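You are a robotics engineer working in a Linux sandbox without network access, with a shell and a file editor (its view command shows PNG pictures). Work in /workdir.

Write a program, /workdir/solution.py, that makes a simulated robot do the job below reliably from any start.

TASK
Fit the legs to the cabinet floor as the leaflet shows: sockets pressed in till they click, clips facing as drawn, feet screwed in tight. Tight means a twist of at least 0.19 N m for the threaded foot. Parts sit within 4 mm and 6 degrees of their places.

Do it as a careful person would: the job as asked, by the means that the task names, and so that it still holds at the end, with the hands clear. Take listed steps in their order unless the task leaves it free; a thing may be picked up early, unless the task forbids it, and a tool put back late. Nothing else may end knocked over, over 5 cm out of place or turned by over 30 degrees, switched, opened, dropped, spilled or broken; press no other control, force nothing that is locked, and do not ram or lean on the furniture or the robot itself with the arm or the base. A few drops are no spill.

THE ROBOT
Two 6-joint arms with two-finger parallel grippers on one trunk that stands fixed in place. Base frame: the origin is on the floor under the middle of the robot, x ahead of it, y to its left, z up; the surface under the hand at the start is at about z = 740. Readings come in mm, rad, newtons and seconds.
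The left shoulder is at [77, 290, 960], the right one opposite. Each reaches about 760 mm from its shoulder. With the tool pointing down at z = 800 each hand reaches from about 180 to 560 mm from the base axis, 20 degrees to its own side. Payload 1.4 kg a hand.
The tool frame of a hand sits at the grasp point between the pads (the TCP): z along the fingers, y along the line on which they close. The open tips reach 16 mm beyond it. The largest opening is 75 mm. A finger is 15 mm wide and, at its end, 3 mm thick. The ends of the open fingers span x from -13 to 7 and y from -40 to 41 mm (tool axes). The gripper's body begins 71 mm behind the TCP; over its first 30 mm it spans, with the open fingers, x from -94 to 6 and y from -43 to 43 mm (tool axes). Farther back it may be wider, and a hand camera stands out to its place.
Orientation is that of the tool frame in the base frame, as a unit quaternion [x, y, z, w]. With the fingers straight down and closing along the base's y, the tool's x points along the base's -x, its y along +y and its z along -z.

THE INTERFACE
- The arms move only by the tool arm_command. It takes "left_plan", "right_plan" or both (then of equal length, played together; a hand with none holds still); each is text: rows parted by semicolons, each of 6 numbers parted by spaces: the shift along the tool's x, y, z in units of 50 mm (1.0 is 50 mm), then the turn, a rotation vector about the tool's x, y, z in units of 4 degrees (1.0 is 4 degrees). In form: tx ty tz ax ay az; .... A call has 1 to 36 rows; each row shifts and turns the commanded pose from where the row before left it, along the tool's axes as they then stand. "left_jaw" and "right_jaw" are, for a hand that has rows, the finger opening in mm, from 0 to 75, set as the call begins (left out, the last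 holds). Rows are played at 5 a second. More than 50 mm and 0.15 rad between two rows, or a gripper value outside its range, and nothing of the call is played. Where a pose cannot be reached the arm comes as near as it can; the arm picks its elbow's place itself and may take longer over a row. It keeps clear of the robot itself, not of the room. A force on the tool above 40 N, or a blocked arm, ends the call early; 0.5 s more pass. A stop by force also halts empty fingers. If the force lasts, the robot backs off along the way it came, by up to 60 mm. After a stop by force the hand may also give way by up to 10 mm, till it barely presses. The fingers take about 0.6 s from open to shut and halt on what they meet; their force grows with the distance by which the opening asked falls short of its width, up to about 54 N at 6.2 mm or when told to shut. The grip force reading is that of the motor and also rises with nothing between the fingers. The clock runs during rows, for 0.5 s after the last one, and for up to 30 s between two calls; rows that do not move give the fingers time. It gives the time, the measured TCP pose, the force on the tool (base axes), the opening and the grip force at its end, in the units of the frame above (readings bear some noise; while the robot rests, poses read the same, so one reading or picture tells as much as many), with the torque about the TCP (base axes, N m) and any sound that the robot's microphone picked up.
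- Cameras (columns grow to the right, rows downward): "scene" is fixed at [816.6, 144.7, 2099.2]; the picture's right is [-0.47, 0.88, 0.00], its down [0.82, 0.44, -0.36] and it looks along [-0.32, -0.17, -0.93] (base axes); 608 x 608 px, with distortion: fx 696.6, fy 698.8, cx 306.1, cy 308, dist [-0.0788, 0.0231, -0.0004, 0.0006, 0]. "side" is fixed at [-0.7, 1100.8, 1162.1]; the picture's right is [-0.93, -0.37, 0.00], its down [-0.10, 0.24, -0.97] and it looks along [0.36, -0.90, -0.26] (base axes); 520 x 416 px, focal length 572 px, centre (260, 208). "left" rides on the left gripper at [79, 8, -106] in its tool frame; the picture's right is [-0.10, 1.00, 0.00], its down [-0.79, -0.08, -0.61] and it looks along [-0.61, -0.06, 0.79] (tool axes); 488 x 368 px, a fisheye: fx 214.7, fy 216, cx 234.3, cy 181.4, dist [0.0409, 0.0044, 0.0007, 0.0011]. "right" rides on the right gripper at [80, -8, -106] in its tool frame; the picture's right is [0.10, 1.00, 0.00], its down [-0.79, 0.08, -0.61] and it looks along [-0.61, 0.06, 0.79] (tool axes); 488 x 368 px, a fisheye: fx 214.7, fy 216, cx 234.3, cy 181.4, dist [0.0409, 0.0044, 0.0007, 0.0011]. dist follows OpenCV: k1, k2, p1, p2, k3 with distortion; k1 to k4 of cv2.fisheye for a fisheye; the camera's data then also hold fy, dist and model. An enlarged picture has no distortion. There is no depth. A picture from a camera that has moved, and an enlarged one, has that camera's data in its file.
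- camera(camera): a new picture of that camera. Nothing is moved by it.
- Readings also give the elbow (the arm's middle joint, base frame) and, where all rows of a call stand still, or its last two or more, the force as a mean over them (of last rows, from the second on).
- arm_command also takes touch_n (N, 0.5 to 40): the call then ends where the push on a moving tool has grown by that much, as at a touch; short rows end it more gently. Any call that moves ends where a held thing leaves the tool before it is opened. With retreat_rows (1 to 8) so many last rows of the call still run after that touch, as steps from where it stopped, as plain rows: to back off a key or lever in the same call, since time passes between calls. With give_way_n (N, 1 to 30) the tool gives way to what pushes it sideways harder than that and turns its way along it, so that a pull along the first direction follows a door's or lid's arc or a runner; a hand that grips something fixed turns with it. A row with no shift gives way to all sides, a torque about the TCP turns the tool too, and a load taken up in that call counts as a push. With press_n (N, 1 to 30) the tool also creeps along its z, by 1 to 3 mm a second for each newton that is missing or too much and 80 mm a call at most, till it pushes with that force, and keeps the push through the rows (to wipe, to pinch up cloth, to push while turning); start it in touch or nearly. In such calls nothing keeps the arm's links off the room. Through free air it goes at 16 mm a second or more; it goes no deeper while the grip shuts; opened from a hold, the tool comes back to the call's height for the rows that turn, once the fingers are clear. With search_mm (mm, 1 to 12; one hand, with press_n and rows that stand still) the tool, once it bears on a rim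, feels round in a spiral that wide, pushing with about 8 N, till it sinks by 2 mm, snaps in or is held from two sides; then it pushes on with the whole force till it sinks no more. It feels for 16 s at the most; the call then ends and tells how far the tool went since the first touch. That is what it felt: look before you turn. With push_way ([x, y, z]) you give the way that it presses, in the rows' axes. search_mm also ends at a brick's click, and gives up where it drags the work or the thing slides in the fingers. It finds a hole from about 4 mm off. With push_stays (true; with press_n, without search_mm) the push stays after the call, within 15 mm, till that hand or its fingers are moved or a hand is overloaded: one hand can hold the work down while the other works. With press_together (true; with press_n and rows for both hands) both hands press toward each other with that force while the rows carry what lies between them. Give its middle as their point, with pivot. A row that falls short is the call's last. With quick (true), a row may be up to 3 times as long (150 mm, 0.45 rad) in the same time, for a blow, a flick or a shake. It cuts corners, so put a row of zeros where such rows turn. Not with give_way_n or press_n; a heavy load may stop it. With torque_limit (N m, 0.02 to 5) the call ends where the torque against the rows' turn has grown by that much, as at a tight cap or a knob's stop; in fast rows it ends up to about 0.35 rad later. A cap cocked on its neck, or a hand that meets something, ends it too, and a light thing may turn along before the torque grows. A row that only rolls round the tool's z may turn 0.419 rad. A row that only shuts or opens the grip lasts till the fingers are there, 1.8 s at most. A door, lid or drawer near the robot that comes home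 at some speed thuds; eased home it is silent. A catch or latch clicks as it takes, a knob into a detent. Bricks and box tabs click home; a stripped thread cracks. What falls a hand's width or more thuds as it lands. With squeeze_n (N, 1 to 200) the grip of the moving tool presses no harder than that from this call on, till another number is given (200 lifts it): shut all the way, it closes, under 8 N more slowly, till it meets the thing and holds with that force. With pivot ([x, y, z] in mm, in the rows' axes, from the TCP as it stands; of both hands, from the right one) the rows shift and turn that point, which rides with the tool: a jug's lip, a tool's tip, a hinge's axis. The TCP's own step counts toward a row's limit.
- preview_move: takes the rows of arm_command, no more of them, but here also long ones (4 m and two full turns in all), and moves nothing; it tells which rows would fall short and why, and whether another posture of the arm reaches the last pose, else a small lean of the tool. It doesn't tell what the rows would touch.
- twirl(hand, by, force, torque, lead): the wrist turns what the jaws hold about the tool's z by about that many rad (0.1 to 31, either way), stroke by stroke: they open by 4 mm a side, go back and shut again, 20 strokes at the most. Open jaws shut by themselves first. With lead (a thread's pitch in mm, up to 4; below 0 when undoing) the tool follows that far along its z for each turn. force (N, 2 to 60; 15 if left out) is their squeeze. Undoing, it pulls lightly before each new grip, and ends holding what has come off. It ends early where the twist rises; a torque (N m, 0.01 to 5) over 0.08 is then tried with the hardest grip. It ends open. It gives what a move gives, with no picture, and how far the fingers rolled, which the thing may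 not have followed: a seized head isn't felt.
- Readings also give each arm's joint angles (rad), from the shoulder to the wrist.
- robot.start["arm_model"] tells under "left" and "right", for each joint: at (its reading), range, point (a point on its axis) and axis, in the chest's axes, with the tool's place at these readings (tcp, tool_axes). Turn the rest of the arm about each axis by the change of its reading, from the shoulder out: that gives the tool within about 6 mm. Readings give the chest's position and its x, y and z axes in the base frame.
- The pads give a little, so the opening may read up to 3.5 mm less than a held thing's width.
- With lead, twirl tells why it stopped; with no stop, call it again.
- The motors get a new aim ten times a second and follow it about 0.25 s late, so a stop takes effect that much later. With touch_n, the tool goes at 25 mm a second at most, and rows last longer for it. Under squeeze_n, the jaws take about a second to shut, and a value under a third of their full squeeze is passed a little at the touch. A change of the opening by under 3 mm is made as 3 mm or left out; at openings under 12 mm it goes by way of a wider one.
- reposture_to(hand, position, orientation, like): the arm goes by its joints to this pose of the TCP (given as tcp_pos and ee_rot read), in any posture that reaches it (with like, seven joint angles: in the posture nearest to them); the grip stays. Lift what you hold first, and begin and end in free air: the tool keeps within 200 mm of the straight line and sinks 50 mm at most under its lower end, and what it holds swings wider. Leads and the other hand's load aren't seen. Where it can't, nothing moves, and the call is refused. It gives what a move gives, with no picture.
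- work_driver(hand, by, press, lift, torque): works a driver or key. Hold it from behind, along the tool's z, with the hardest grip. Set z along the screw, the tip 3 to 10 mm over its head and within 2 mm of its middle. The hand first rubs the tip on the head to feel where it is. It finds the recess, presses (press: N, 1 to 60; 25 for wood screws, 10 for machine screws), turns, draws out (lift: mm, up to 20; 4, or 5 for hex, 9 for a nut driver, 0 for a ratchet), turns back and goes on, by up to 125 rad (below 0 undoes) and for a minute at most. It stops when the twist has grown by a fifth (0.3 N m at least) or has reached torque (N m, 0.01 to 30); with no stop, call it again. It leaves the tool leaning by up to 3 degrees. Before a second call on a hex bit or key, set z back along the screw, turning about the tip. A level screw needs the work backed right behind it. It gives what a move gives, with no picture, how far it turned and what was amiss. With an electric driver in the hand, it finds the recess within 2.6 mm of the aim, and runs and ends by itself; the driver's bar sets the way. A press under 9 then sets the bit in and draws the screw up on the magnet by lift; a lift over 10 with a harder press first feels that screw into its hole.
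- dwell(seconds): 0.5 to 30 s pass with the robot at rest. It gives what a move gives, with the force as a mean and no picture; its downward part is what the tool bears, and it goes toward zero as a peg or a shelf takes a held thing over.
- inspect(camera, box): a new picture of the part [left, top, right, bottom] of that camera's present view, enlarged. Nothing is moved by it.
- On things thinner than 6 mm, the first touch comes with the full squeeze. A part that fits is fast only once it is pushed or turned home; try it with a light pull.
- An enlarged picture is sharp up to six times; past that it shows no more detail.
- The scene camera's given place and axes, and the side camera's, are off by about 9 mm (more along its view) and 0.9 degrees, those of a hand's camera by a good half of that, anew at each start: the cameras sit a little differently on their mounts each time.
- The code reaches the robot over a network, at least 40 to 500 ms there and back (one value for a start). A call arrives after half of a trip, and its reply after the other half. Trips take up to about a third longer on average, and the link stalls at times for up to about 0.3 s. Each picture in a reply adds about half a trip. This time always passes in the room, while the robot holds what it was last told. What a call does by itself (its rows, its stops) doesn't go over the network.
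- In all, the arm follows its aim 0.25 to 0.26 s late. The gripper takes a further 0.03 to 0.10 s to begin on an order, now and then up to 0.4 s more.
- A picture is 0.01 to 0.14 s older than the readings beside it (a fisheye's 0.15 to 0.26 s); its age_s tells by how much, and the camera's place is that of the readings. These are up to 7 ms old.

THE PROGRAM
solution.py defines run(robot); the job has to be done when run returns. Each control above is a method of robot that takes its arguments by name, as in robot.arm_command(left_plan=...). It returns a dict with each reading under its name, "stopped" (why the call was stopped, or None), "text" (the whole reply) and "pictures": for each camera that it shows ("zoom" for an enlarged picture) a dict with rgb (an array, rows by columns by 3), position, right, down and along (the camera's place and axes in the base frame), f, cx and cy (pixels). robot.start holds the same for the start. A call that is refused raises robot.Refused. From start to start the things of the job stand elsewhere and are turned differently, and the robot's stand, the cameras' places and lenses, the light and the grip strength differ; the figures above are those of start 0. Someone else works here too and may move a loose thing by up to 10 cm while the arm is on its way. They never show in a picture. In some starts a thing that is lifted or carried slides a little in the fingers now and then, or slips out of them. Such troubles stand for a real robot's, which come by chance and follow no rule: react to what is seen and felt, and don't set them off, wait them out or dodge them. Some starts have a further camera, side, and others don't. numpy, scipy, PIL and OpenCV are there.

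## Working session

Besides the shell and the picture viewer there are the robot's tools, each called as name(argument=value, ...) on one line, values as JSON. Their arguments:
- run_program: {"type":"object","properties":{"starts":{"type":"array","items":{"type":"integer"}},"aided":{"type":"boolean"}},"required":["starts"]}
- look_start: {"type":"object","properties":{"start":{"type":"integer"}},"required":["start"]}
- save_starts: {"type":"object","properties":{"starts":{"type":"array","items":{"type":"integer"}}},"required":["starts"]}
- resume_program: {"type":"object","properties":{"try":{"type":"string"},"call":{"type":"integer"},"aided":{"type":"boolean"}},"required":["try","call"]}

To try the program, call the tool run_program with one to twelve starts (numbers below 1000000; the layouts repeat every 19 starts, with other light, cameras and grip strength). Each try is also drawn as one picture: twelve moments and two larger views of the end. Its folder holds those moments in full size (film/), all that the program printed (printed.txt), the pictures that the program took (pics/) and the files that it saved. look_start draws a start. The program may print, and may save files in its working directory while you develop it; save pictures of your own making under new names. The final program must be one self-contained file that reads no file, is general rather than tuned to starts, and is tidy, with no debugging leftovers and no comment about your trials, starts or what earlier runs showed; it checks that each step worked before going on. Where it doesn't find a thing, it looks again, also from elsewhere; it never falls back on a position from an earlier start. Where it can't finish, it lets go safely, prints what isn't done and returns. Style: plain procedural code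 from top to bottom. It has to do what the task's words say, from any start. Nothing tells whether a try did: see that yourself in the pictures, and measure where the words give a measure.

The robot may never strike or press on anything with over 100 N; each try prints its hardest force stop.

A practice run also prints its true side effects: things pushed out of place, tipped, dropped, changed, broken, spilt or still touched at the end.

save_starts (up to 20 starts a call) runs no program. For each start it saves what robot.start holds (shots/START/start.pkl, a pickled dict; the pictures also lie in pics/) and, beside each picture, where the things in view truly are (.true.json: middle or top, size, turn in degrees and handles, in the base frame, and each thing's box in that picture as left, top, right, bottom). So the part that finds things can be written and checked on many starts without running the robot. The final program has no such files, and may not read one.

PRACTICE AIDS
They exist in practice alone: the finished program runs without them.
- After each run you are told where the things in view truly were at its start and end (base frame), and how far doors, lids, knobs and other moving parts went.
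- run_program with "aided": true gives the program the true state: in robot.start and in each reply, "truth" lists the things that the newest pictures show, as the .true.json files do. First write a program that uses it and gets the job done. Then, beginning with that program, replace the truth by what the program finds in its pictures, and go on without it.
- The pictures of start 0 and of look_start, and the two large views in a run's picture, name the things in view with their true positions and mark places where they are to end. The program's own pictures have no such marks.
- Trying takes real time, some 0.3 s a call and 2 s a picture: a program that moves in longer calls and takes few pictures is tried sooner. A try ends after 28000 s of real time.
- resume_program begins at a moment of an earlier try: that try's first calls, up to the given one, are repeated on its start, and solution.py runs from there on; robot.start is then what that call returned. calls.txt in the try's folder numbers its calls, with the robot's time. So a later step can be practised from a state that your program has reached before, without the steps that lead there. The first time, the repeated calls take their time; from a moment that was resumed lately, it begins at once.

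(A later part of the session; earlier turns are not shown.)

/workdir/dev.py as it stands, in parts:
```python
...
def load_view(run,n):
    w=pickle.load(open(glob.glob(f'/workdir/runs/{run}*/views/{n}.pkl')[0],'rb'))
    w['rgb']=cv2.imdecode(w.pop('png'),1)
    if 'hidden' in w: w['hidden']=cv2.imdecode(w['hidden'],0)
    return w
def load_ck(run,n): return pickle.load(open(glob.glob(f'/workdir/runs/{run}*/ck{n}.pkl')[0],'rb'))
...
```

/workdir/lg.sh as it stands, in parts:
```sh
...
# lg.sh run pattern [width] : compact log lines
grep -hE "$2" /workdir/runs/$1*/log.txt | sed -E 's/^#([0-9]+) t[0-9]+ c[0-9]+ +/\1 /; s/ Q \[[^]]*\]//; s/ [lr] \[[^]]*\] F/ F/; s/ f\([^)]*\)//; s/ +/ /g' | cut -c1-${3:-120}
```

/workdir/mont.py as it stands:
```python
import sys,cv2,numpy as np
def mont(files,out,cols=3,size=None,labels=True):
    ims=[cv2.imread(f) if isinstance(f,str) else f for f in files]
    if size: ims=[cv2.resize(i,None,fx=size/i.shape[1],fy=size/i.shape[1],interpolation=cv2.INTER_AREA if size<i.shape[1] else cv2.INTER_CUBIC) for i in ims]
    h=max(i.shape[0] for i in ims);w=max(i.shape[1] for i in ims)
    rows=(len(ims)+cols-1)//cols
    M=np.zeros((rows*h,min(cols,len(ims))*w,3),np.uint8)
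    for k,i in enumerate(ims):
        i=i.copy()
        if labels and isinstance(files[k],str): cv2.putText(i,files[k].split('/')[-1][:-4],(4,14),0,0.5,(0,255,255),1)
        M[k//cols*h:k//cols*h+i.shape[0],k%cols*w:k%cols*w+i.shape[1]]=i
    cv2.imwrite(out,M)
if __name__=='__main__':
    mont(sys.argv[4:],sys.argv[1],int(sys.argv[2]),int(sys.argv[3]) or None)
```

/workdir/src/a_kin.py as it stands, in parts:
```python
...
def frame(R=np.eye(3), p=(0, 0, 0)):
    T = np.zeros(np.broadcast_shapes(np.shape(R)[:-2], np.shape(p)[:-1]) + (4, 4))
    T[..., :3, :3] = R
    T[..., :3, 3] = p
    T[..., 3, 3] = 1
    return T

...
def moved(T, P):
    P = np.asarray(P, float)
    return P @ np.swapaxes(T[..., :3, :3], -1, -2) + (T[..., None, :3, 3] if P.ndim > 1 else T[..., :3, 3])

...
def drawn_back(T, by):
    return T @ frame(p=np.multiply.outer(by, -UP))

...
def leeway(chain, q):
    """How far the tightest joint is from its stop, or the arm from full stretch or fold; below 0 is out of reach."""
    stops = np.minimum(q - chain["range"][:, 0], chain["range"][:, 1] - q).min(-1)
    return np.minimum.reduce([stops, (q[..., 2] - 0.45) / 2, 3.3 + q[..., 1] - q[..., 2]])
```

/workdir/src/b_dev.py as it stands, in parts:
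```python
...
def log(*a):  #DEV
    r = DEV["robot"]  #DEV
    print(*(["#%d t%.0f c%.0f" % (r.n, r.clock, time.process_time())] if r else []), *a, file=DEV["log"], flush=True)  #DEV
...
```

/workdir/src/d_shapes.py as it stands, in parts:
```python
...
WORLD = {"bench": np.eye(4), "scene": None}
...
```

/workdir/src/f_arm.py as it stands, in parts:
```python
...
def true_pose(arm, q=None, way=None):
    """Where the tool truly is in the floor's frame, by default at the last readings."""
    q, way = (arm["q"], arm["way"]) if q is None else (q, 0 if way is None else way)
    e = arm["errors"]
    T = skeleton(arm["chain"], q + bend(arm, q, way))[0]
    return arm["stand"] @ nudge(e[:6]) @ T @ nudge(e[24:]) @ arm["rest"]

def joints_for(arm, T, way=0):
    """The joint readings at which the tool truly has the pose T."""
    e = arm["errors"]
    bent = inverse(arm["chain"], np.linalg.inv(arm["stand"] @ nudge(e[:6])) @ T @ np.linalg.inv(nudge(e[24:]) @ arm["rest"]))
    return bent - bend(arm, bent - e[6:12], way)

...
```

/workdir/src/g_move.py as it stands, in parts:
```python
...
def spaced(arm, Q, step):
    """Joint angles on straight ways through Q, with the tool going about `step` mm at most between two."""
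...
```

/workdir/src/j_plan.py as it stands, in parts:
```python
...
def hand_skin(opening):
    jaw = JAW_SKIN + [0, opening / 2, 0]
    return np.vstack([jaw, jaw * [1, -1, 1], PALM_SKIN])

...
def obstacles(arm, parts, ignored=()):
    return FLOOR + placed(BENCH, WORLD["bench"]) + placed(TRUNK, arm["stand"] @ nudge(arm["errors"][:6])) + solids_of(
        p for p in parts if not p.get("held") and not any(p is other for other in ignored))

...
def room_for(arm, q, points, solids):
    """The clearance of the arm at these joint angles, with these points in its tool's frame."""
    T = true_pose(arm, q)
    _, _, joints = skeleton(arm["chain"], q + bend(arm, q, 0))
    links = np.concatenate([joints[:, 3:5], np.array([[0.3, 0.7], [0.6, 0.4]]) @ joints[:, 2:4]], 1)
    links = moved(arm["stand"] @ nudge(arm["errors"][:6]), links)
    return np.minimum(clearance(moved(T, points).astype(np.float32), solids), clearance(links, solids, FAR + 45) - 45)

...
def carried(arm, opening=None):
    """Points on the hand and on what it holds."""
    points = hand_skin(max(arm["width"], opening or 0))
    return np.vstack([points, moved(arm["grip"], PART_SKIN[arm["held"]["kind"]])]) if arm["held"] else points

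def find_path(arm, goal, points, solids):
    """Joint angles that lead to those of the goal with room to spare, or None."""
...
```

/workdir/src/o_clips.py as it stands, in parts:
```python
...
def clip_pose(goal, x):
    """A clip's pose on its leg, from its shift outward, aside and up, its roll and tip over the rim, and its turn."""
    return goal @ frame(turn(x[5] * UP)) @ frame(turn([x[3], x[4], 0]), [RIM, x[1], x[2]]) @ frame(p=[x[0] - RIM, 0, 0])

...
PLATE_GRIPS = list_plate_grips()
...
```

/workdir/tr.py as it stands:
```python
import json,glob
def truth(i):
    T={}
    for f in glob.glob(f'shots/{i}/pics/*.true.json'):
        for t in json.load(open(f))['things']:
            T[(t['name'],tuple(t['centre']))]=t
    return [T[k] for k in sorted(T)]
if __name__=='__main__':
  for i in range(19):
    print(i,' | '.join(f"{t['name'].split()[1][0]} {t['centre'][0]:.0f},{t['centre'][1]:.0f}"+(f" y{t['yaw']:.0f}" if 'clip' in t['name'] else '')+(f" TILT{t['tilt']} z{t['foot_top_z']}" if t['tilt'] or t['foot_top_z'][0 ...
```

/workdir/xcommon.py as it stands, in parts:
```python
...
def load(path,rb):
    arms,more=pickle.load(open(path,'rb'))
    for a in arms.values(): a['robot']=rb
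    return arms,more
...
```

```bash
cd /workdir; for s in 64 75; do echo == $s; n=$(grep -n "SETBACK" runs/041_start$s/log.txt | head -1 | cut -d: -f1); sed -n "$((n-45)),$((n+8))p" runs/041_start$s/log.txt | sed -E 's/^#([0-9]+) t[0-9]+ c[0-9]+ +/\1 /; s/ Q \[[^]]*\]//; s/ +/ /g' | cut -c1-150; done
```

```text
== 64
442 look 166/172 (0.5 1.1 1.4 | 0.2 -0.3 -0.1) (0.3 0.7 0.6 | 0.1 -0.1 -0.1)
442 refit (0.2 -0.1 0.2 | 0.0 -0.0 0.4) 0.63
442 truth refit clip [ 65. 428. 759.] est-truth [0.5 1.3 0.2] tilt 0/0.0 yaw 78.0/78.8 [752.0, 766.0]
444 look 96/107 (-0.2 0.5 1.0 | 0.2 0.0 -0.1) (0.1 0.0 0.1 | 0.1 0.1 -0.1)
444 refit (0.5 -0.5 0.1 | 0.0 0.0 0.1) 0.67
444 truth refit clip [ 65. 428. 759.] est-truth [0.9 0.8 0.3] tilt 0/0.0 yaw 78.0/78.9 [752.0, 766.0]
445 settle 1.5 [ 0. -10. -2. -3. -3. 2.]
446 settle 1.4 [ 1. -8. 8. 1. 2. -2.]
447 down 1.1 l [ 52.8 431.5 772.4] F [0.19, -0.64, 2.4] w 57.5 
449 shut l [ 52.5 431.7 770.4] F [0.78, -0.69, 3.98] w 39.7 
452 look 166/172 (-1.3 -0.2 0.1 | 0.1 0.2 -0.0) (-0.8 -0.8 -0.2 | -0.0 0.1 0.0)
452 held (0.5 -0.0 -0.6 | -0.0 0.8 -0.0) 1.4 140 153 1
453 zoom (0.6 0.1 0.1 | 0.3 -0.7 -0.0) 0.9 141 168 swell -1.9
453 truth held clip [-25. 126. 910.] est-truth [0. 0.7 0.6] tilt 0/1.0 yaw -178.0/-179.6 [903.0, 917.0]
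453 lean (0.1 0.1 0.0 | 0.2 0.1 0.0) 94 120 top [ 0.36 -0.29]
453 truth lean tube [-84. 160. 827.] est-truth [-0.8 -0.1 -0.5] tilt 0/0.3 yaw -111.0 [774.0, 879.0]
455 settle 1.7 [ 4. -7. 12. 7. 3. 0.]
456 settle 1.0 [-2. -4. 3. -1. -1. -4.]
457 look 170/175 (0.7 0.9 -0.0 | 0.1 -0.1 0.0) (0.6 0.4 -0.3 | 0.0 -0.0 0.1)
457 truth hover clip [-85. 172. 890.] est-truth [0.5 1. 0.3] tilt 1/0.2 yaw -179.0/179.8 [882.0, 897.0]
457 lean (0.1 0.0 0.0 | 0.3 0.1 0.0) 71 83 top [ 0.26 -0.38]
457 truth lean tube [-84. 160. 827.] est-truth [-0.9 -0.1 -0.5] tilt 0/0.3 yaw -111.0 [774.0, 879.0]
458 enter -1.3 l [-84.8 159.7 883.8] F [-0.3, -0.92, 2.08] w 39.7 
459 seat 0.3 l [-85.5 160. 818.5] F [1.24, -1.11, 5.73] w 39.7 
460 truth seated clip [-86. 173. 807.] est-truth [0.4 0.3 0.3] tilt 1/0.3 yaw -179.0/179.9 [800.0, 815.0]
464 look 160/164 (0.1 0.1 0.5 | 0.3 -0.1 -0.0) (-0.0 -0.3 0.1 | 0.1 -0.0 -0.0)
464 truth DONE clip [-86. 175. 809.] est-truth [ 1. -2. -2.] tilt 15/0.0 yaw -179.0/-180.0 [795.0, 822.0]
464 CHECKPOINT 464 done 10
465 floor (0.4 -0.1 0.0 | 0.0 0.0 -0.0) 232 232 [0.07 0.09]
465 plan 13.6
465 MOVE ('clip', (-85.0, 160.0), np.float64(14.0), 180) right [-145. -354. 759.] pitch 20 w 41.2 
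469 look 220/236 (0.9 1.2 -0.4 | 0.5 -0.5 0.5) (0.0 -0.5 -0.2 | 0.0 -0.1 0.2)
469 refit (1.6 0.1 -0.1 | -0.0 0.0 -0.0) 0.72
469 truth refit clip [-141. -349. 759.] est-truth [ 0.1 0.7 -0.1] tilt 0/0.0 yaw 143.0/143.4 [752.0, 766.0]
471 look 258/258 (0.8 0.3 1.4 | 0.1 -0.4 0.2) (0.6 0.3 0.1 | 0.0 -0.1 0.0)
471 refit (0.7 -0.3 0.1 | 0.0 -0.0 -0.1) 0.75
471 truth refit clip [-141. -349. 759.] est-truth [ 0.8 1. -0. ] tilt 0/0.0 yaw 143.0/143.3 [752.0, 766.0]
472 settle 1.2 [ 3. 1. -9. -11. 0. 2.]
473 down -0.6 r [-145.7 -355.4 769.7] F [0.36, -0.59, 2.34] w 58.2 
475 shut r [-146.2 -355.4 769.5] F [0.74, -0.24, 3.13] w 40.7 
478 look 299/308 (1.1 0.9 0.8 | 0.0 0.2 -0.0) (0.9 0.8 0.6 | -0.0 0.2 -0.1)
478 held (-3.4 0.1 -1.1 | -0.2 -3.9 0.0) -15.8 93 188 11
479 zoom (-3.7 -0.1 -2.6 | 0.0 -1.7 0.1) -14.9 147 205 swell -1.1
479 truth held clip [-118. 90. 911.] est-truth [-0.6 -0.3 0.8] tilt 0/2.2 yaw -105.0/-105.0 [904.0, 918.0]
479 FAILED to put in
479 SETBACK a clip can't be set down 
481 SETBACK a clip can't be set down 
483 SETBACK a clip can't be set down 
485 SETBACK a clip can't be set down 
487 SETBACK a clip can't be set down 
489 SETBACK a clip can't be set down 
491 SETBACK a clip can't be set down 
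493 SETBACK a clip can't be set down 
500 LEG end c(0 14 z796 t11 y-179) t(0 0 z774 t0 y56)
== 75
321 settle 1.8 [ 5. -4. 4. -2. 1. 1.]
322 settle 1.2 [-3. -1. 4. 0. 0. -1.]
323 settle 0.5 [ 4. 4. -1. -1. 3. -3.]
324 look 134/134 (-0.6 -0.2 -0.2 | -0.0 0.1 0.0) (-0.4 -0.1 -0.3 | 0.0 -0.0 0.0)
324 truth hover clip [-87. 173. 889.] est-truth [1.5 0.7 2.7] tilt 1/0.3 yaw -180.0/-180.0 [881.0, 897.0]
324 lean (-0.0 0.1 0.0 | -1.0 0.2 0.0) 20 29 top [0.3 1.67]
324 truth lean tube [-86. 161. 827.] est-truth [ 1. -0.8 -0.5] tilt 0/0.4 yaw -115.0 [774.0, 879.0]
325 enter 1.0 l [-84.5 159.2 883.4] F [-0.6, -0.53, 2.06] w 40.5 
326 seat 2.4 l [-85. 159.8 817.9] F [-0.13, -0.44, 7.98] w 40.5 
327 seat 1.6 l [-85.6 159.6 817.1] F [0.56, -1.25, 15.01] w 40.5 
328 truth seated clip [-87. 174. 807.] est-truth [ 1.5 -0.7 1.6] tilt 0/0.3 yaw -179.0/-179.6 [800.0, 814.0]
332 look 134/134 (-0.0 0.0 0.2 | -0.1 -0.0 -0.0) (0.0 0.1 0.0 | -0.0 -0.0 -0.0)
332 truth DONE clip [-86. 175. 808.] est-truth [ 1. -2. -1.] tilt 10/0.0 yaw -179.0/-180.0 [797.0, 819.0]
332 CHECKPOINT 332 done 10
333 floor (-0.0 0.1 0.0 | 0.0 0.0 0.0) 213 213 [0.08 0.11]
333 plan 10.4
333 MOVE ('clip', (-85.0, 160.0), np.float64(14.0), 180) right [ -64. -359. 759.] pitch 10 w 41.2 
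337 look 218/225 (-0.4 -0.5 0.6 | -0.1 -0.2 0.1) (-0.4 -0.4 0.4 | -0.1 -0.1 0.1)
337 refit (0.2 0.3 -0.1 | -0.0 -0.0 0.4) 0.77
337 truth refit clip [ -60. -356. 759.] est-truth [ 0.8 0.2 -0.1] tilt 0/0.0 yaw 118.0/118.0 [752.0, 766.0]
339 look 167/177 (0.3 -0.1 0.6 | -0.2 -0.0 0.0) (0.3 0.1 0.2 | -0.0 -0.0 -0.0)
339 refit (0.3 -0.0 -0.3 | 0.0 0.0 -0.3) 0.76
339 truth refit clip [ -60. -356. 759.] est-truth [ 1. 0.2 -0.4] tilt 0/0.0 yaw 118.0/117.7 [752.0, 766.0]
340 settle 1.1 [-5. 4. -1. 1. 0. -1.]
341 down -0.1 r [ -69.4 -360.5 770.4] F [0.67, -0.13, 2.32] w 58.6 
343 shut r [ -71. -360.6 769.1] F [-1.45, -0.32, 1.84] w 40.5 
346 look 222/222 (-1.3 -0.6 -0.1 | 0.3 0.3 -0.1) (-0.6 -0.5 -0.2 | 0.2 0.1 -0.0)
346 held (1.9 -0.0 -1.5 | 0.1 -3.0 0.0) 0.7 78 103 1
347 zoom (-1.0 -0.4 -2.9 | -0.9 5.3 -0.1) -0.9 133 194 swell -0.0
347 truth held clip [-39. 55. 908.] est-truth [-0.5 0. 0.9] tilt 0/5.2 yaw -91.0/-90.5 [901.0, 915.0]
347 lean (-0.0 -0.0 0.0 | 0.3 -0.0 0.0) 12 13 top [-0.08 -0.59]
347 truth lean tube [-86. 160. 827.] est-truth [ 1. 0.2 -0.5] tilt 0/0.4 yaw -117.0 [774.0, 879.0]
349 settle 0.7 [-1. -3. -3. -7. 5. -1.]
350 look 139/139 (0.4 0.9 0.5 | -0.0 0.3 0.1) (0.8 0.8 0.3 | -0.0 0.0 0.1)
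350 truth hover clip [-95. 161. 887.] est-truth [-0.7 0.1 2.2] tilt 5/0.3 yaw -91.0/-90.1 [878.0, 896.0]
350 lean (0.1 0.0 0.0 | -0.8 2.2 0.0) 8 18 top [3.74 1.3 ]
350 truth lean tube [-86. 160. 827.] est-truth [ 1. 0.2 -0.5] tilt 0/0.4 yaw -117.0 [774.0, 879.0]
351 settle 1.4 [ 3. 0. 1. 2. -1. 0.]
352 settle 0.6 [-1. -4. -2. -1. 1. -2.]
353 look 138/138 (-0.5 -0.0 0.2 | 0.0 0.3 0.1) (0.0 -0.1 -0.1 | 0.0 0.0 0.0)
353 truth hover clip [-97. 161. 887.] est-truth [-0.4 -0.1 1.7] tilt 5/0.4 yaw -91.0/-90.1 [878.0, 896.0]
353 lean (0.0 0.1 0.0 | 0.0 0.8 0.0) 12 22 top [ 1.43 -0. ]
353 truth lean tube [-86. 160. 827.] est-truth [ 1. 0.2 -0.5] tilt 0/0.4 yaw -117.0 [774.0, 879.0]
354 enter -3.8 r [-84.5 160.4 877.9] F [0.6, 1.08, 1.83] w 40.5 
355 STOP None ["right hand out of reach, approached as far as the arm can: row 8 (row 8: the arm would meet the robot's body; short by 3.0 mm and 0.0 
355 SETBACK a move was stopped 
358 SETBACK a clip can't be set down 
360 SETBACK a clip can't be set down 
362 SETBACK a clip can't be set down 
364 SETBACK a clip can't be set down 
366 SETBACK a clip can't be set down 
368 SETBACK a clip can't be set down 
370 SETBACK a clip can't be set down 
377 LEG end c(0 15 z796 t14 y177) t(0 1 z774 t0 y152)
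```

```bash
cd /workdir; for d in runs/041_*; do echo == $d; grep -E "STOP|SETBACK|HEARD|REFUSED|FAILED|SLID" $d/log.txt | sed -E 's/^#([0-9]+) t[0-9]+ c[0-9]+ +/\1 /; s/ +/ /g; s/hand out of reach, approached as far as the arm can//' | cut -c1-210 | awk '{k=$2 $3 $4 $5 $6 $7; if(k!=p || $2=="STOP")print; p=k}'; done
```

```text
== runs/041_start47
69 STOP stopped in row 3 (left hand): the arm was blocked; the commanded pose is now the measured one []
101 STOP stopped in row 3 (right hand): the arm was blocked; the commanded pose is now the measured one []
614 SLID (-0.5 -0.2 0.0 | 0.0 0.0 -0.1)
== runs/041_start49
641 SLID (0.4 -0.1 0.0 | 0.0 0.0 -0.1)
1007 SETBACK there is no clear way for the arm 
== runs/041_start53
51 STOP None ["left : row 1 (row 1: the arm would meet the robot's body; short by 14.0 mm and 0.035 rad)"]
53 STOP None ["left : row 2 (row 2: the arm would meet the robot's body; short by 8.0 mm and 0.0 rad)"]
53 SETBACK a move was stopped 
55 STOP None ["left : row 1 (row 1: the arm would meet the robot's body; short by 4.0 mm and 0.017 rad)"]
55 SETBACK a move was stopped 
57 STOP None ["left : row 1 (row 1: the arm would meet the robot's body; short by 3.0 mm and 0.0 rad)"]
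57 SETBACK a move was stopped 
96 SETBACK a socket isn't seen where it was 
139 SETBACK a socket isn't rightly between the fingers 
196 STOP stopped in row 4 (right hand): the arm was blocked; the commanded pose is now the measured one ['heard: snap']
308 STOP stopped in row 4 (left hand): the arm was blocked; the commanded pose is now the measured one []
931 SLID (0.6 -0.2 0.0 | 0.0 0.0 -0.0)
1334 STOP None ["left : row 6 (row 6: the arm would meet the robot's body; short by 4.0 mm and 0.017 rad)"]
1334 SETBACK a move was stopped 
1377 STOP stopped in row 18 (right hand): the force on the tool passed its limit at 44 N (the readings are from after the stop); the commanded pose is now the measured one []
1377 SETBACK a move was stopped 
1427 STOP None ["right : row 3 (row 3: the arm would meet the robot's body; short by 5.0 mm and 0.0 rad)"]
1427 SETBACK a move was stopped 
1463 STOP None ["right : row 18 (row 18: the arm would meet the robot's body; short by 6.0 mm and 0.07 rad)"]
1463 SETBACK a move was stopped 
1697 SLID (1.0 -1.0 0.0 | 0.0 0.0 -0.0)
1733 STOP None ["right : row 26 (row 26: the arm would meet the robot's body; short by 6.0 mm and 0.035 rad)"]
1733 SETBACK a move was stopped 
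1746 STOP None ["right : row 20 (row 20: the arm would meet the robot's body; short by 1.0 mm and 0.052 rad)"]
1746 SETBACK a move was stopped 
1783 SLID (1.0 -1.6 0.0 | 0.0 0.0 0.0)
== runs/041_start58
71 STOP stopped in row 3 (left hand): the arm was blocked; the commanded pose is now the measured one []
400 SETBACK a clip isn't rightly between the fingers 
759 SLID (0.8 0.2 0.0 | 0.0 0.0 0.1)
832 SLID (1.6 0.5 0.0 | 0.0 0.0 0.1)
980 SETBACK a clip isn't seen on its leg 
1179 SETBACK a clip doesn't stay as drawn 
1518 STOP None ["right : row 2 (row 2: the arm would meet the robot's body; short by 5.0 mm and 0.0 rad)"]
1518 SETBACK a move was stopped 
1824 STOP None ["left : row 2 (row 2: the arm would meet the robot's body; short by 6.0 mm and 0.0 rad)"]
1824 SETBACK a move was stopped 
2034 SLID (1.9 1.0 0.0 | 0.0 0.0 -0.0)
== runs/041_start60
552 SETBACK a foot isn't seen where it was 
683 FAILED to put in
695 SETBACK a foot isn't seen where it was 
1099 SLID (0.1 0.8 0.0 | 0.0 0.0 -0.1)
1252 STOP None ["right : row 3 (row 3: the arm would meet the robot's body; short by 6.0 mm and 0.0 rad)"]
1252 SETBACK a move was stopped 
1853 SETBACK a clip doesn't stay as drawn 
== runs/041_start61
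107 STOP stopped in row 3 (right hand): the arm was blocked; the commanded pose is now the measured one []
112 SLID (0.3 -0.6 0.0 | 0.0 0.0 0.0)
129 STOP stopped in row 3 (right hand): the arm was blocked; the commanded pose is now the measured one []
134 SLID (2.4 1.2 0.0 | 0.0 0.0 0.6)
184 SLID (2.8 1.1 0.0 | 0.0 0.0 0.7)
457 SLID (3.1 0.9 0.0 | 0.0 0.0 0.8)
589 FAILED to put in
601 SETBACK a foot isn't seen where it was 
840 SLID (4.0 1.1 0.0 | 0.0 0.0 0.8)
914 SLID (4.5 1.3 0.0 | 0.0 0.0 0.6)
990 SLID (5.3 1.3 0.0 | 0.0 0.0 0.7)
1409 SETBACK a clip doesn't stay as drawn 
== runs/041_start64
76 STOP stopped in row 4 (left hand): the arm was blocked; the commanded pose is now the measured one ['heard: snap']
111 STOP stopped in row 4 (right hand): the arm was blocked; the commanded pose is now the measured one ['heard: snap']
286 FAILED to put in
479 SETBACK a clip can't be set down 
== runs/041_start65
74 STOP stopped in row 3 (left hand): the arm was blocked; the commanded pose is now the measured one []
721 SLID (0.2 -0.5 0.0 | 0.0 0.0 -0.1)
877 STOP None ["left : row 16 (row 16: the arm would meet the robot's body; short by 6.0 mm and 0.052 rad)"]
877 SETBACK a move was stopped 
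988 SLID (0.3 -1.1 0.0 | 0.0 0.0 -0.1)
993 STOP stopped in row 23 (right hand): the force on the tool passed its limit at 49 N (the readings are from after the stop); the commanded pose is now the measured one []
993 SETBACK a move was stopped 
1188 STOP None ["left : row 3 (row 3: the arm would meet the robot's body; short by 6.0 mm and 0.0 rad)"]
1188 SETBACK a move was stopped 
== runs/041_start69
75 STOP stopped in row 4 (left hand): the arm was blocked; the commanded pose is now the measured one []
125 STOP stopped in row 3 (right hand): the arm was blocked; the commanded pose is now the measured one []
214 SLID (0.4 0.0 0.0 | 0.0 0.0 0.1)
411 FAILED to put in
552 SLID (0.9 0.0 0.0 | 0.0 0.0 0.1)
792 STOP stopped in row 6 (right hand): the arm was blocked; the commanded pose is now the measured one []
806 STOP stopped in row 7 (right hand): the arm was blocked; the commanded pose is now the measured one []
960 STOP stopped in row 12 (left hand): the arm was blocked; the commanded pose is now the measured one []
1129 SLID (1.3 -0.6 0.0 | 0.0 0.0 0.0)
1135 SETBACK a pose is out of reach 
== runs/041_start73
77 STOP stopped in row 4 (left hand): the arm was blocked; the commanded pose is now the measured one ['heard: snap']
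113 STOP stopped in row 4 (right hand): the arm was blocked; the commanded pose is now the measured one ['heard: snap']
379 FAILED to put in
892 STOP stopped in row 6 (right hand): the arm was blocked; the commanded pose is now the measured one []
922 SLID (0.7 -0.1 0.0 | 0.0 0.0 0.0)
1341 SETBACK a pose is out of reach 
== runs/041_start74
151 SLID (6.7 1.8 0.0 | 0.0 0.0 1.3)
267 SETBACK a tube isn't seen where it was 
== runs/041_start75
355 STOP None ["right : row 8 (row 8: the arm would meet the robot's body; short by 3.0 mm and 0.0 rad)"]
355 SETBACK a move was stopped 
358 SETBACK a clip can't be set down 
```

```bash
cd /workdir; cat > seg.sh <<'EOF'
#!/bin/bash
# seg.sh run_start from to [width] [exclude]: log lines between two call numbers
awk -v a=$2 -v b=$3 '{n=substr($1,2)+0; if(n>=a&&n<=b)print}' /workdir/runs/$1*/log.txt | grep -vE "${5:-^$}" | sed -E 's/^#([0-9]+) t[0-9]+ c[0-9]+ +/\1 /; s/ Q \[[^]]*\]//; s/ +/ /g; s/np.float64//g' | cut -c1-${4:-130}
EOF
chmod +x seg.sh; ./seg.sh 041_start53 1310 1385 130 "look|socket|floor"; echo; ./seg.sh 041_start65 970 998 130 "look|socket"; grep -E "^ *(1376|1377|1378)\b" runs/041_start53/calls.txt | cut -c1-200
```

```text
1310 at plate [-0.2 0.9 -0.5] r [-118.2 134.8 822. ] F [-1.64, -4.4, 2.06] w 15.3 
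1312 shut r [-118.8 136.5 822.9] F [-2.22, -5.49, 2.78] w 4.2 
1313 LEG shut c(1 16 z800 t1 y179) c(-12 2 z813 t3 y-89) t(1 3 z773 t4 y-162) f(2 6 z847 t4 y-52)
1315 placed [ 2.7 -0.3 -1.9]
1317 placed [ 3. -0.4 -1.4]
1319 placed [ 3.6 -0.1 -2.2]
1320 LEG placed c(0 16 z799 t2 y178) c(-14 1 z814 t3 y-91) t(0 1 z774 t3 y-161) f(0 3 z848 t3 y-51)
1322 LEG freed c(1 16 z800 t0 y178) c(-14 2 z811 t9 y-91) t(1 2 z773 t3 y-161) f(2 5 z847 t3 y-51)
1329 CLIP 1329 (0.5 -0.1 -0.0 | -3.8 10.4 -2.4) 153 171 [-15. 140. 172.]
1332 CLIP 1332 (2.6 -0.1 0.5 | 0.9 -0.0 -2.5) 134 166 [ 18. -82. 152.]
1333 LEG seen c(0 15 z800 t0 y177) c(-15 0 z810 t11 y-92) t(0 -1 z774 t0 y-161) f(0 -1 z849 t0 y-51)
1333 plan 14.9
1333 TURN (-85.0, 160.0) 814.0 left 4.6 3 True way [ 0.04 0.46 -0.89] aim 0.0
1334 STOP None ["left hand out of reach, approached as far as the arm can: row 6 (row 6: the arm would meet the robot's body; shor
1334 SETBACK a move was stopped 
1339 CHECKPOINT 1339 done 21
1345 CLIP 1345 (-0.9 -0.5 -0.5 | 0.3 17.0 -32.2) 136 192 [ 39. -115. 185.]
1346 LEG seen c(-12 8 z796 t14 y-123) t(0 0 z774 t0 y149) f(0 0 z849 t0 y138)
1346 plan 9.6
1346 TURN (-85.0, -160.0) 800.0 right 4.6 6 True way [-0. 0.38 -0.92] aim 0.0
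1349 settle 0.9 [-5. -1. -2. -3. 1. -2.]
1350 at plate [0.2 0. 0. ] r [-102.4 -123.2 811.7] F [-0.16, 1.09, 1.74] w 15.8 
1352 shut r [-101.8 -124.1 813.7] F [0.69, 2.7, 4.74] w 4.2 
1353 LEG shut c(-9 7 z800 t6 y-122) t(2 0 z774 t1 y152) f(2 1 z849 t1 y141)
1355 placed [ 3.1 0. -2.2]
1357 placed [ 4.2 -0.4 -2.8]
1358 LEG placed c(-15 0 z801 t5 y-90) t(-1 0 z774 t1 y154) f(-1 1 z849 t1 y143)
1360 LEG freed c(-15 -1 z797 t9 y-89) t(0 -1 z774 t0 y154) f(0 -1 z849 t0 y143)
1365 CLIP 1365 (1.2 0.7 -0.2 | 1.1 8.4 1.2) 152 159 [ -15. -146. 171.]
1366 LEG seen c(-15 -1 z797 t9 y-89) t(0 -1 z774 t0 y154) f(0 -1 z849 t0 y143)
1366 plan 10.6
1366 TURN (-85.0, -160.0) 800.0 right 4.6 3 True way [ 0.05 -0.38 -0.92] aim 0.0
1369 settle 65.9 [ 3. 49. 54. 172. -385. 9.]
1371 settle 65.3 [ 9. 47. 52. 169. -389. 22.]
1373 settle 65.4 [ 10. 43. 53. 168. -393. 21.]
1375 settle 65.8 [ 9. 42. 53. 164. -396. 18.]
1377 STOP stopped in row 18 (right hand): the force on the tool passed its limit at 44 N (the readings are from after the stop); t
1377 SETBACK a move was stopped 
1382 CHECKPOINT 1382 done 21

971 settle 1.2 [-0. -3. -3. -1. 2. -1.]
972 at plate [ 0.3 0.6 -0.4] r [-118. -137.1 813.2] F [-0.8, 0.85, 2.33] w 15.2 
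974 shut r [-116.7 -139.2 816.3] F [0.64, 4.56, 7.59] w 5.1 
975 LEG shut c(-14 0 z799 t4 y-94) t(0 -1 z774 t0 y105) f(-1 -1 z849 t0 y-154)
977 placed [1.5 0.1 0.5]
979 placed [ 2.1 -0.2 0.3]
981 placed [ 3.3 -0.9 0.7]
983 placed [ 2.7 -0.2 0.2]
984 LEG placed c(-14 -1 z800 t7 y-90) t(0 -1 z774 t0 y109) f(0 -1 z849 t0 y-151)
986 LEG freed c(-16 -1 z797 t8 y-89) t(0 -1 z774 t0 y110) f(0 -1 z849 t0 y-150)
988 floor (0.1 -0.6 0.0 | 0.0 0.0 0.0) 175 175 [0.09 0.11]
988 SLID (0.3 -1.1 0.0 | 0.0 0.0 -0.1)
991 CLIP 991 (1.4 1.6 -0.4 | 1.2 7.0 1.3) 151 169 [ 80. -150. 154.]
992 LEG seen c(-16 -1 z797 t8 y-88) t(0 -1 z774 t0 y110) f(0 -1 z849 t0 y-150)
992 plan 27.7
992 TURN (-85.0, -160.0) 800.0 right 4.6 3 True way [ 0.13 -0.3 -0.94] aim 0.1
993 STOP stopped in row 23 (right hand): the force on the tool passed its limit at 49 N (the readings are from after the stop); th
993 SETBACK a move was stopped 
998 CHECKPOINT 998 done 20
1376 2838.9 s reposture_to
1377 2843.2 s arm_command
1378 2844.2 s reposture_to
```

```bash
cd /workdir; ./seg.sh 041_start53 1362 1369 200; ls runs/041_start53/ | head -20; ls runs/041_start53/pics | grep -E "^13(6|7)"; cat sv.py; cat fl.py
```

```text
1362 floor (0.1 -0.2 0.0 | 0.0 0.0 -0.0) 188 188 [0.08 0.08]
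1364 look 113/113 (0.3 -0.1 0.0 | -0.2 -0.1 -0.1) (0.2 0.2 -0.1 | -0.0 -0.0 -0.0)
1365 socket [-0.06 0.32 0.8 ] 118 118
1365 CLIP 1365 (1.2 0.7 -0.2 | 1.1 8.4 1.2) 152 159 [ -15. -146. 171.]
1366 LEG seen c(-15 -1 z797 t9 y-89) t(0 -1 z774 t0 y154) f(0 -1 z849 t0 y143)
1366 plan 10.6
1366 TURN (-85.0, -160.0) 800.0 right 4.6 3 True way [ 0.05 -0.38 -0.92] aim 0.0
1368 look 184/190 (3.0 3.9 -4.9 | -1.4 0.8 -0.2) (1.2 1.5 -1.4 | -0.4 0.2 -0.1)
1369 settle 65.9 [ 3. 49. 54. 172. -385. 9.]
calls.txt
ck1004.pkl
ck1097.pkl
ck128.pkl
ck1339.pkl
ck1382.pkl
ck1433.pkl
ck1468.pkl
ck1561.pkl
ck171.pkl
ck1738.pkl
ck1751.pkl
ck203.pkl
ck233.pkl
ck266.pkl
ck315.pkl
ck345.pkl
ck371.pkl
ck399.pkl
ck424.pkl
1366_scene.json
1366_scene.png
1368_scene.json
1368_scene.png
1371_zoom.json
1371_zoom.png
1374_left.json
1374_left.png
1375_zoom.json
1375_zoom.png
1377_left.json
1377_left.png
1378_zoom.json
1378_zoom.png
1379_scene.json
1379_scene.png
137_left.json
137_left.png
# sv.py run cols scale n n n ... [ckN] : montage of kept views (with parts of checkpoint N, else with last fit)
from dev import *
import sys
run,cols,k=sys.argv[1],int(sys.argv[2]),float(sys.argv[3]);ns=[a for a in sys.argv[4:] if a.isdigit()];ck=[a[2:] for a in sys.argv[4:] if a.startswith('ck')]
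ims=[]
for n in ns:
    v=load_view(run,n)
    if 'raw' in sys.argv: v.pop('fit',0);v.pop('hidden',0)
    im=draw_parts(v,load_ck(run,ck[0])[1],k) if ck else draw_fit(v,k,0.8)
    cv2.putText(im,n,(4,16),0,0.6,(0,255,255),2);ims.append(im)
tile(ims,cols)
# fl.py run n n n : views with the bench's model edges
from dev import *
import sys
ims=[]
for n in sys.argv[2:]:
    v=load_view(sys.argv[1],n);v.pop('fit',0);v.pop('hidden',0);im=draw_fit(v,1,1)
    for x,y in np.round(project(v,bench_edges(v['T'][:3,3],HOLES)[0])).astype(int): cv2.circle(im,(int(x),int(y)),1,(0,0,255),-1)
    cv2.putText(im,n,(4,16),0,0.6,(0,255,255),2);ims.append(im)
tile(ims,3)
```

```bash
cd /workdir; python3 fl.py 041_start53 1364 1368 1349 >/dev/null; python3 - <<'EOF'
from dev import *
A,P,_,_=load_ck('041_start53',1382)
arm=A[1]
for n in (1364,1368):
    v=load_view('041_start53',n);T=v['T']@np.linalg.inv(arm['mount']);print(n,T[:3].round(2),joints_for(arm,T), (np.linalg.inv(arm['stand'])@T)[:3,3])
EOF
```

```text
1364 [[ -0.77   0.64   0.01 -28.48]
 [  0.64   0.77   0.   -57.69]
 [ -0.01   0.01  -1.   861.79]] [0.5  0.3  1.96 0.89 1.55 1.2 ] [ 316.04 -115.89  861.79]
1368 [[   0.04    1.      0.05  -93.42]
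 [   0.78   -0.06    0.63 -164.21]
 [   0.63    0.01   -0.78  905.29]] [-0.33 -0.09  2.51  0.95  0.9   1.24] [ 251.01 -222.36  905.29]Traceback (most recent call last):
  File "/workdir/fl.py", line 6, in <module>
    v=load_view(sys.argv[1],n);v.pop('fit',0);v.pop('hidden',0);im=draw_fit(v,1,1)
  File "/workdir/dev.py", line 38, in load_view
    w=pickle.load(open(glob.glob(f'/workdir/runs/{run}*/views/{n}.pkl')[0],'rb'))
                       ~~~~~~~~~~~~~~~~~~~~~~~~~~~~~~~~~~~~~~~~~~~~~~~~^^^
IndexError: list index out of range
```

View /workdir/v/m.png

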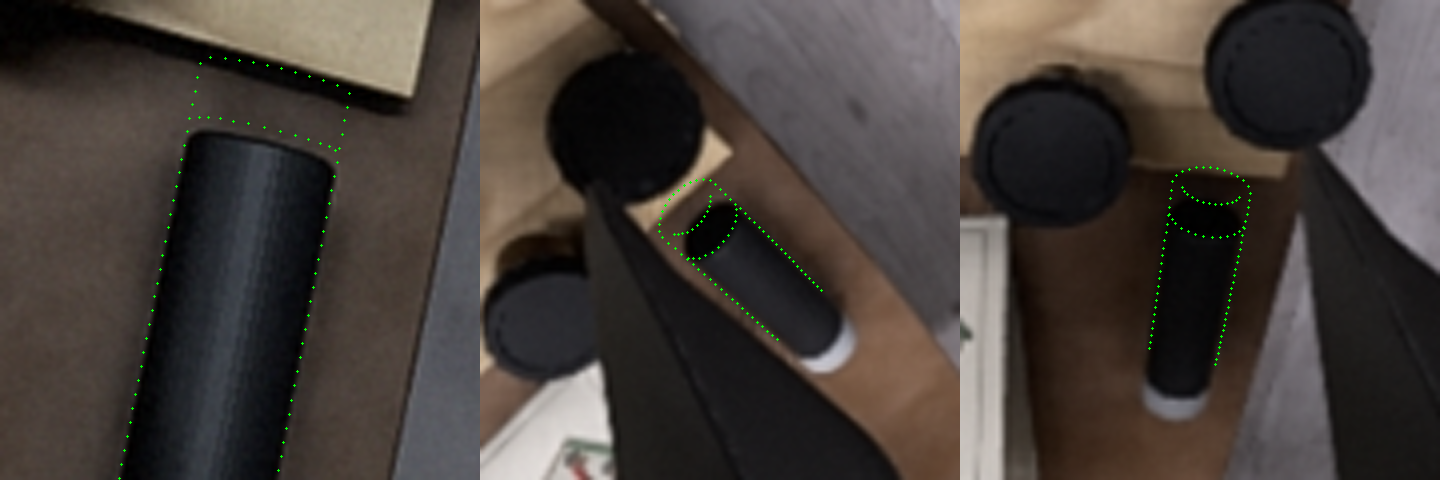

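```bash
cd /workdir; cat > /tmp/a.py <<'EOF'
import sys; sys.path.insert(0,'/workdir')
from dev import *
def case(run,ck,n,lie,way,hole=(-85,-160),a=1):
    A,P,_,_=load_ck(run,ck);WORLD.update(pickle.load(open(glob.glob(f'/workdir/runs/{run}/w{ck}.pkl')[0],'rb')))
    arm=A[a];v=load_view(run,n);T=v['T']@np.linalg.inv(arm['mount']);arm['q']=joints_for(arm,T);arm['width']=75
    clip=[p for p in P if p['kind']=='clip' and p.get('hole')==hole][0]
    lie=np.r_[lie[:3],np.radians(lie[3:])];clip.update(lie=lie,T=clip_pose(clip['goal'],lie))
    grip,width,_=min(PLATE_GRIPS,key=lambda g:np.linalg.norm(g[0][:3,2]-way)+(g[1]>10)+ (0 if g[0][2,0]*g[0][1,2]*0==0 else 0))
    for grip,width,_ in PLATE_GRIPS:
      if width<10 and np.linalg.norm(grip[:3,2]-way)<0.02:
        lv=clip_pose(clip['goal'],[1.5,0,0,0,-0.02,lie[5]]);st=frame(lv[:3,:3],moved(clip['T'],[33,0,7])-lv[:3,:3]@[33,0,7])
        tool=st@grip;q=joints_for(arm,drawn_back(tool,35))
        if leeway(arm['chain'],q)<0: continue
        S=obstacles(arm,P);path=find_path(arm,q,carried(arm,15),S)
        print('goal',drawn_back(tool,35)[:3,3],tool[:3,0],q,'path',path and len(path))
        if path:
            Q=spaced(arm,[arm['q'],*path],36)
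            for q_,r in zip(Q,room_for(arm,Q,hand_skin(15),S)): print('  ',true_pose(arm,q_)[:3,3].round(),q_,round(r,1))
case('041_start53',1382,1364,np.array([1.2,.7,-.2,1.1,8.4,1.2]),[0.05,-0.38,-0.92])
EOF
python3 /tmp/a.py
```

```text
goal [-116.9  -197.79  845.87] [-0.01 -0.92 -0.38] [ 0.14 -0.21  2.55  0.84  1.17 -1.43] path 3
   [-13. -47. 886.] [0.5  0.25 1.93 0.88 1.54 1.2 ] 30.0
   [  1. -37. 913.] [0.5  0.19 1.9  0.87 1.53 1.2 ] 30.0
   [ 12. -28. 942.] [0.5  0.14 1.86 0.86 1.52 1.21] 30.0
   [ 12. -28. 942.] [0.5  0.14 1.86 0.86 1.52 1.21] 30.0
   [  3. -40. 936.] [0.48 0.12 1.9  0.85 1.5  1.07] 30.0
   [ -6. -52. 931.] [0.46 0.11 1.93 0.85 1.48 0.94] 30.0
   [-15. -63. 926.] [0.44 0.09 1.97 0.85 1.46 0.81] 30.0
   [-24. -75. 922.] [0.42 0.07 2.   0.85 1.45 0.68] 30.0
   [-32. -86. 917.] [0.41 0.05 2.04 0.85 1.43 0.55] 30.0
   [-40. -98. 912.] [0.39 0.04 2.07 0.85 1.41 0.41] 30.0
   [ -47. -109.  908.] [0.37 0.02 2.1  0.85 1.39 0.28] 23.2
   [ -54. -120.  903.] [0.35 0.   2.14 0.85 1.38 0.15] 12.9
   [ -61. -130.  898.] [ 0.33 -0.02  2.17  0.85  1.36  0.02] 2.1
   [ -68. -140.  894.] [ 0.32 -0.03  2.21  0.85  1.34 -0.11] -2.6
   [ -74. -149.  889.] [ 0.3  -0.05  2.24  0.85  1.32 -0.25] -5.0
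   [ -79. -157.  884.] [ 0.28 -0.07  2.28  0.85  1.31 -0.38] -9.1
   [ -85. -165.  879.] [ 0.26 -0.09  2.31  0.85  1.29 -0.51] -7.2
   [ -90. -172.  875.] [ 0.24 -0.1   2.35  0.85  1.27 -0.64] -9.7
   [ -95. -179.  870.] [ 0.23 -0.12  2.38  0.85  1.25 -0.77] -6.0
   [ -99. -184.  865.] [ 0.21 -0.14  2.42  0.84  1.24 -0.91] -5.3
   [-104. -189.  860.] [ 0.19 -0.15  2.45  0.84  1.22 -1.04] -5.5
   [-108. -193.  855.] [ 0.17 -0.17  2.48  0.84  1.2  -1.17] -2.8
   [-113. -196.  851.] [ 0.15 -0.19  2.52  0.84  1.19 -1.3 ] 0.9
   [-117. -198.  846.] [ 0.14 -0.21  2.55  0.84  1.17 -1.43] -1.2
goal [-116.94 -196.02  845.87] [0.01 0.92 0.38] [-0.32 -0.02  2.58  0.82  1.21  1.22] path 5
   [-13. -47. 886.] [0.5  0.25 1.93 0.88 1.54 1.2 ] 30.0
   [  1. -37. 913.] [0.5  0.19 1.9  0.87 1.53 1.2 ] 30.0
   [ 12. -28. 942.] [0.5  0.14 1.86 0.86 1.52 1.21] 30.0
   [ 12. -28. 942.] [0.5  0.14 1.86 0.86 1.52 1.21] 30.0
   [  9. -51. 941.] [0.43 0.12 1.89 0.9  1.48 1.22] 30.0
   [  3. -73. 941.] [0.36 0.09 1.92 0.94 1.45 1.23] 30.0
   [ -3. -93. 941.] [0.29 0.07 1.95 0.98 1.42 1.25] 30.0
   [ -11. -111.  942.] [0.22 0.05 1.97 1.03 1.38 1.26] 30.0
   [ -20. -127.  943.] [0.15 0.02 2.   1.07 1.35 1.28] 30.0
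   [ -29. -142.  945.] [ 0.08 -0.    2.03  1.11  1.32  1.29] 30.0
   [ -39. -154.  947.] [ 0.01 -0.02  2.06  1.15  1.28  1.3 ] 30.0
   [ -49. -165.  950.] [-0.06 -0.05  2.09  1.2   1.25  1.32] 30.0
   [ -59. -175.  953.] [-0.13 -0.07  2.11  1.24  1.22  1.33] 30.0
   [ -69. -183.  956.] [-0.2  -0.1   2.14  1.28  1.19  1.35] 30.0
   [ -69. -183.  956.] [-0.2  -0.1   2.14  1.28  1.19  1.35] 30.0
   [ -75. -188.  926.] [-0.23 -0.08  2.25  1.17  1.19  1.31] 18.2
   [ -86. -193.  897.] [-0.26 -0.06  2.36  1.05  1.2   1.28] -5.2
   [-100. -195.  870.] [-0.29 -0.04  2.47  0.94  1.2   1.25] 2.5
   [-117. -196.  846.] [-0.32 -0.02  2.58  0.82  1.21  1.22] 14.6
```

View /workdir/runs/041_start47/film.png

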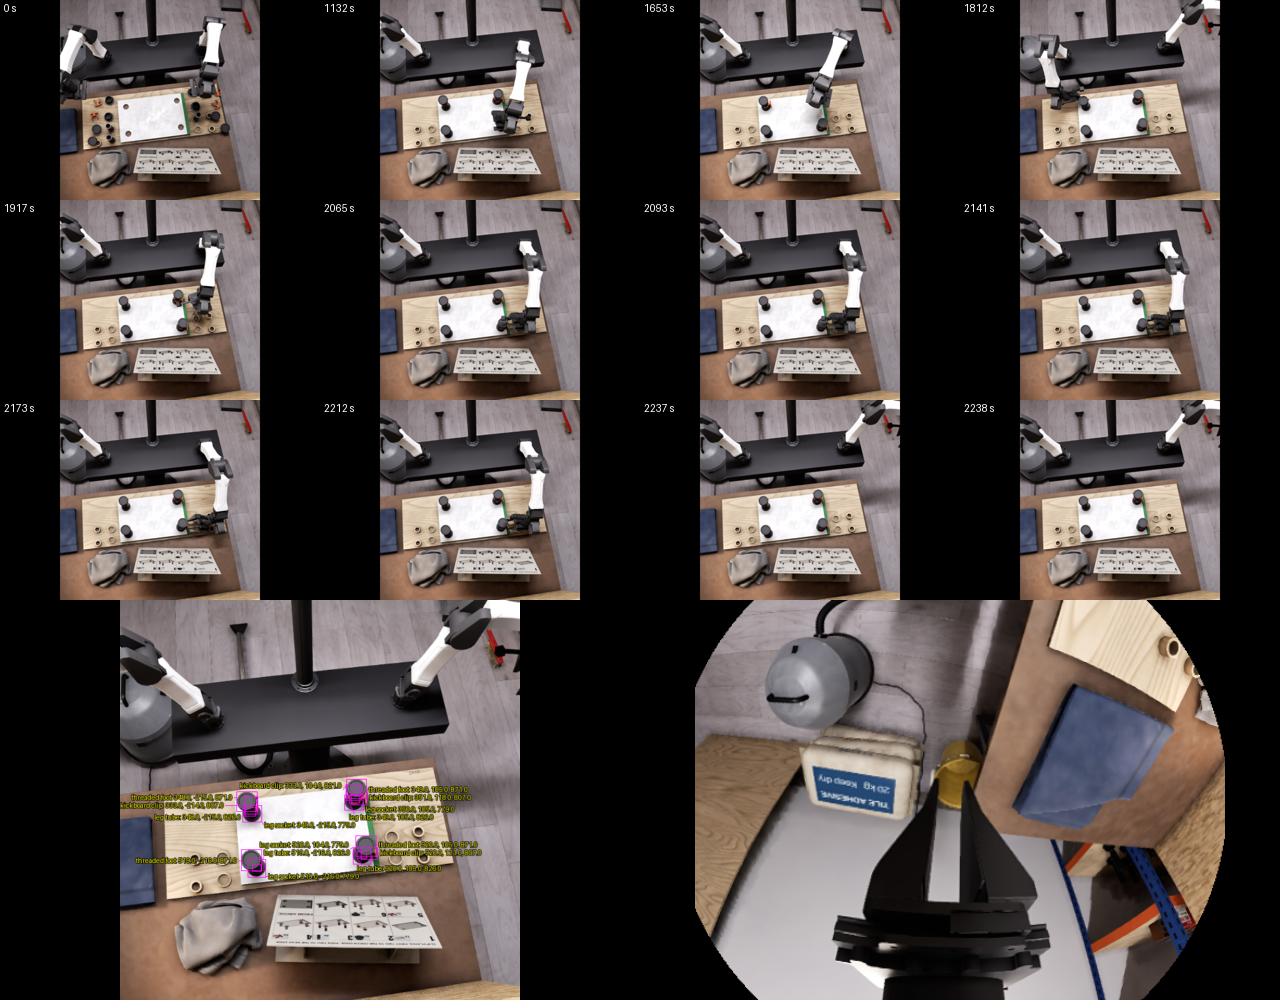

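```bash
cd /workdir; python3 -c "
from tr import truth
print([t for t in truth(3) if 'clip' in t['name']])"; ls runs/041_start47/film; for s in 47 49 53 60 61 65 69 73; do echo == $s; grep -E "LEG end" runs/041_start$s/log.txt | grep "c(" | sed -E 's/.*LEG end//; s/ f\(.*//' | tr '\n' '|'; echo; done
```

```text
[{'name': 'kickboard clip', 'centre': [202.0, -465.0, 759.0], 'size': [44.0, 46.0, 14.0], 'yaw': -92.0, 'tilt': 0, 'foot_top_z': [752.0, 766.0], 'box': [-21, 91, 1, 121]}, {'name': 'kickboard clip', 'centre': [202.0, 256.0, 759.0], 'size': [44.0, 46.0, 14.0], 'yaw': -96.0, 'tilt': 0, 'foot_top_z': [752.0, 766.0], 'box': [300, 4, 348, 46]}, {'name': 'kickboard clip', 'centre': [285.0, -466.0, 759.0], 'size': [44.0, 46.0, 14.0], 'yaw': -84.0, 'tilt': 0, 'foot_top_z': [752.0, 766.0], 'box': [-9, 123, 8, 148]}, {'name': 'kickboard clip', 'centre': [315.0, 315.0, 759.0], 'size': [44.0, 46.0, 14.0], 'yaw': 96.0, 'tilt': 0, 'foot_top_z': [752.0, 766.0], 'box': [336, 81, 370, 120]}]
00_0s.png
01_1132s.png
02_1653s.png
03_1812s.png
04_1917s.png
05_2065s.png
06_2093s.png
07_2141s.png
08_2173s.png
09_2212s.png
10_2237s.png
11_2238s.png
== 47
 c(0 17 z798 t5 y179) t(0 1 z774 t0 y-132)| c(1 13 z800 t0 y176) c(-17 -1 z812 t4 y-88) t(-1 0 z774 t0 y70)| c(-16 1 z799 t2 y-91) t(-1 0 z774 t0 y-52)|
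== 49
 c(0 17 z798 t5 y-179) t(1 1 z774 t0 y118)| c(1 13 z800 t0 y177) c(-16 -1 z812 t3 y-90) t(0 -1 z774 t0 y-25)| c(-17 1 z799 t3 y-94) t(-1 0 z774 t0 y-118)|
== 53
 c(0 16 z798 t6 y180) t(0 1 z774 t0 y78)| c(1 13 z800 t0 y176) c(-16 1 z813 t4 y-91) t(0 1 z774 t0 y-167)| c(-16 0 z798 t5 y-91) t(0 0 z774 t0 y154)|
== 60
 c(0 16 z799 t3 y180) t(0 0 z774 t0 y-158)| c(1 13 z800 t0 y175) c(-16 0 z813 t2 y-89) t(0 0 z774 t0 y132)| c(-17 -1 z798 t5 y-87) t(-1 -1 z774 t0 y136)|
== 61
 c(0 16 z798 t5 y180) t(0 1 z774 t0 y113)| c(-1 15 z800 t0 y-180) c(-16 0 z812 t5 y-89) t(0 0 z774 t0 y-49)| c(-16 0 z798 t4 y-89) t(-1 0 z774 t0 y163)|
== 65
 c(0 16 z798 t5 y-180) t(0 0 z774 t0 y-159)| c(1 14 z799 t3 y176) c(-16 2 z813 t2 y-93) t(0 1 z774 t0 y131)| c(-17 1 z799 t4 y-91) t(-1 1 z774 t1 y111)|
== 69
 c(14 7 z796 t14 y114) t(1 1 z774 t0 y115)| c(2 13 z800 t0 y176) c(-15 0 z812 t4 y-89) t(1 0 z774 t0 y94)| c(-15 0 z797 t7 y-89) t(0 0 z774 t0 y119)|
== 73
 c(14 5 z796 t13 y111) t(1 0 z774 t0 y84)| c(0 14 z800 t0 y-179) c(-16 -1 z812 t3 y-90) t(0 -1 z774 t0 y90)| c(-16 0 z798 t5 y-90) t(0 0 z774 t0 y131)|
```

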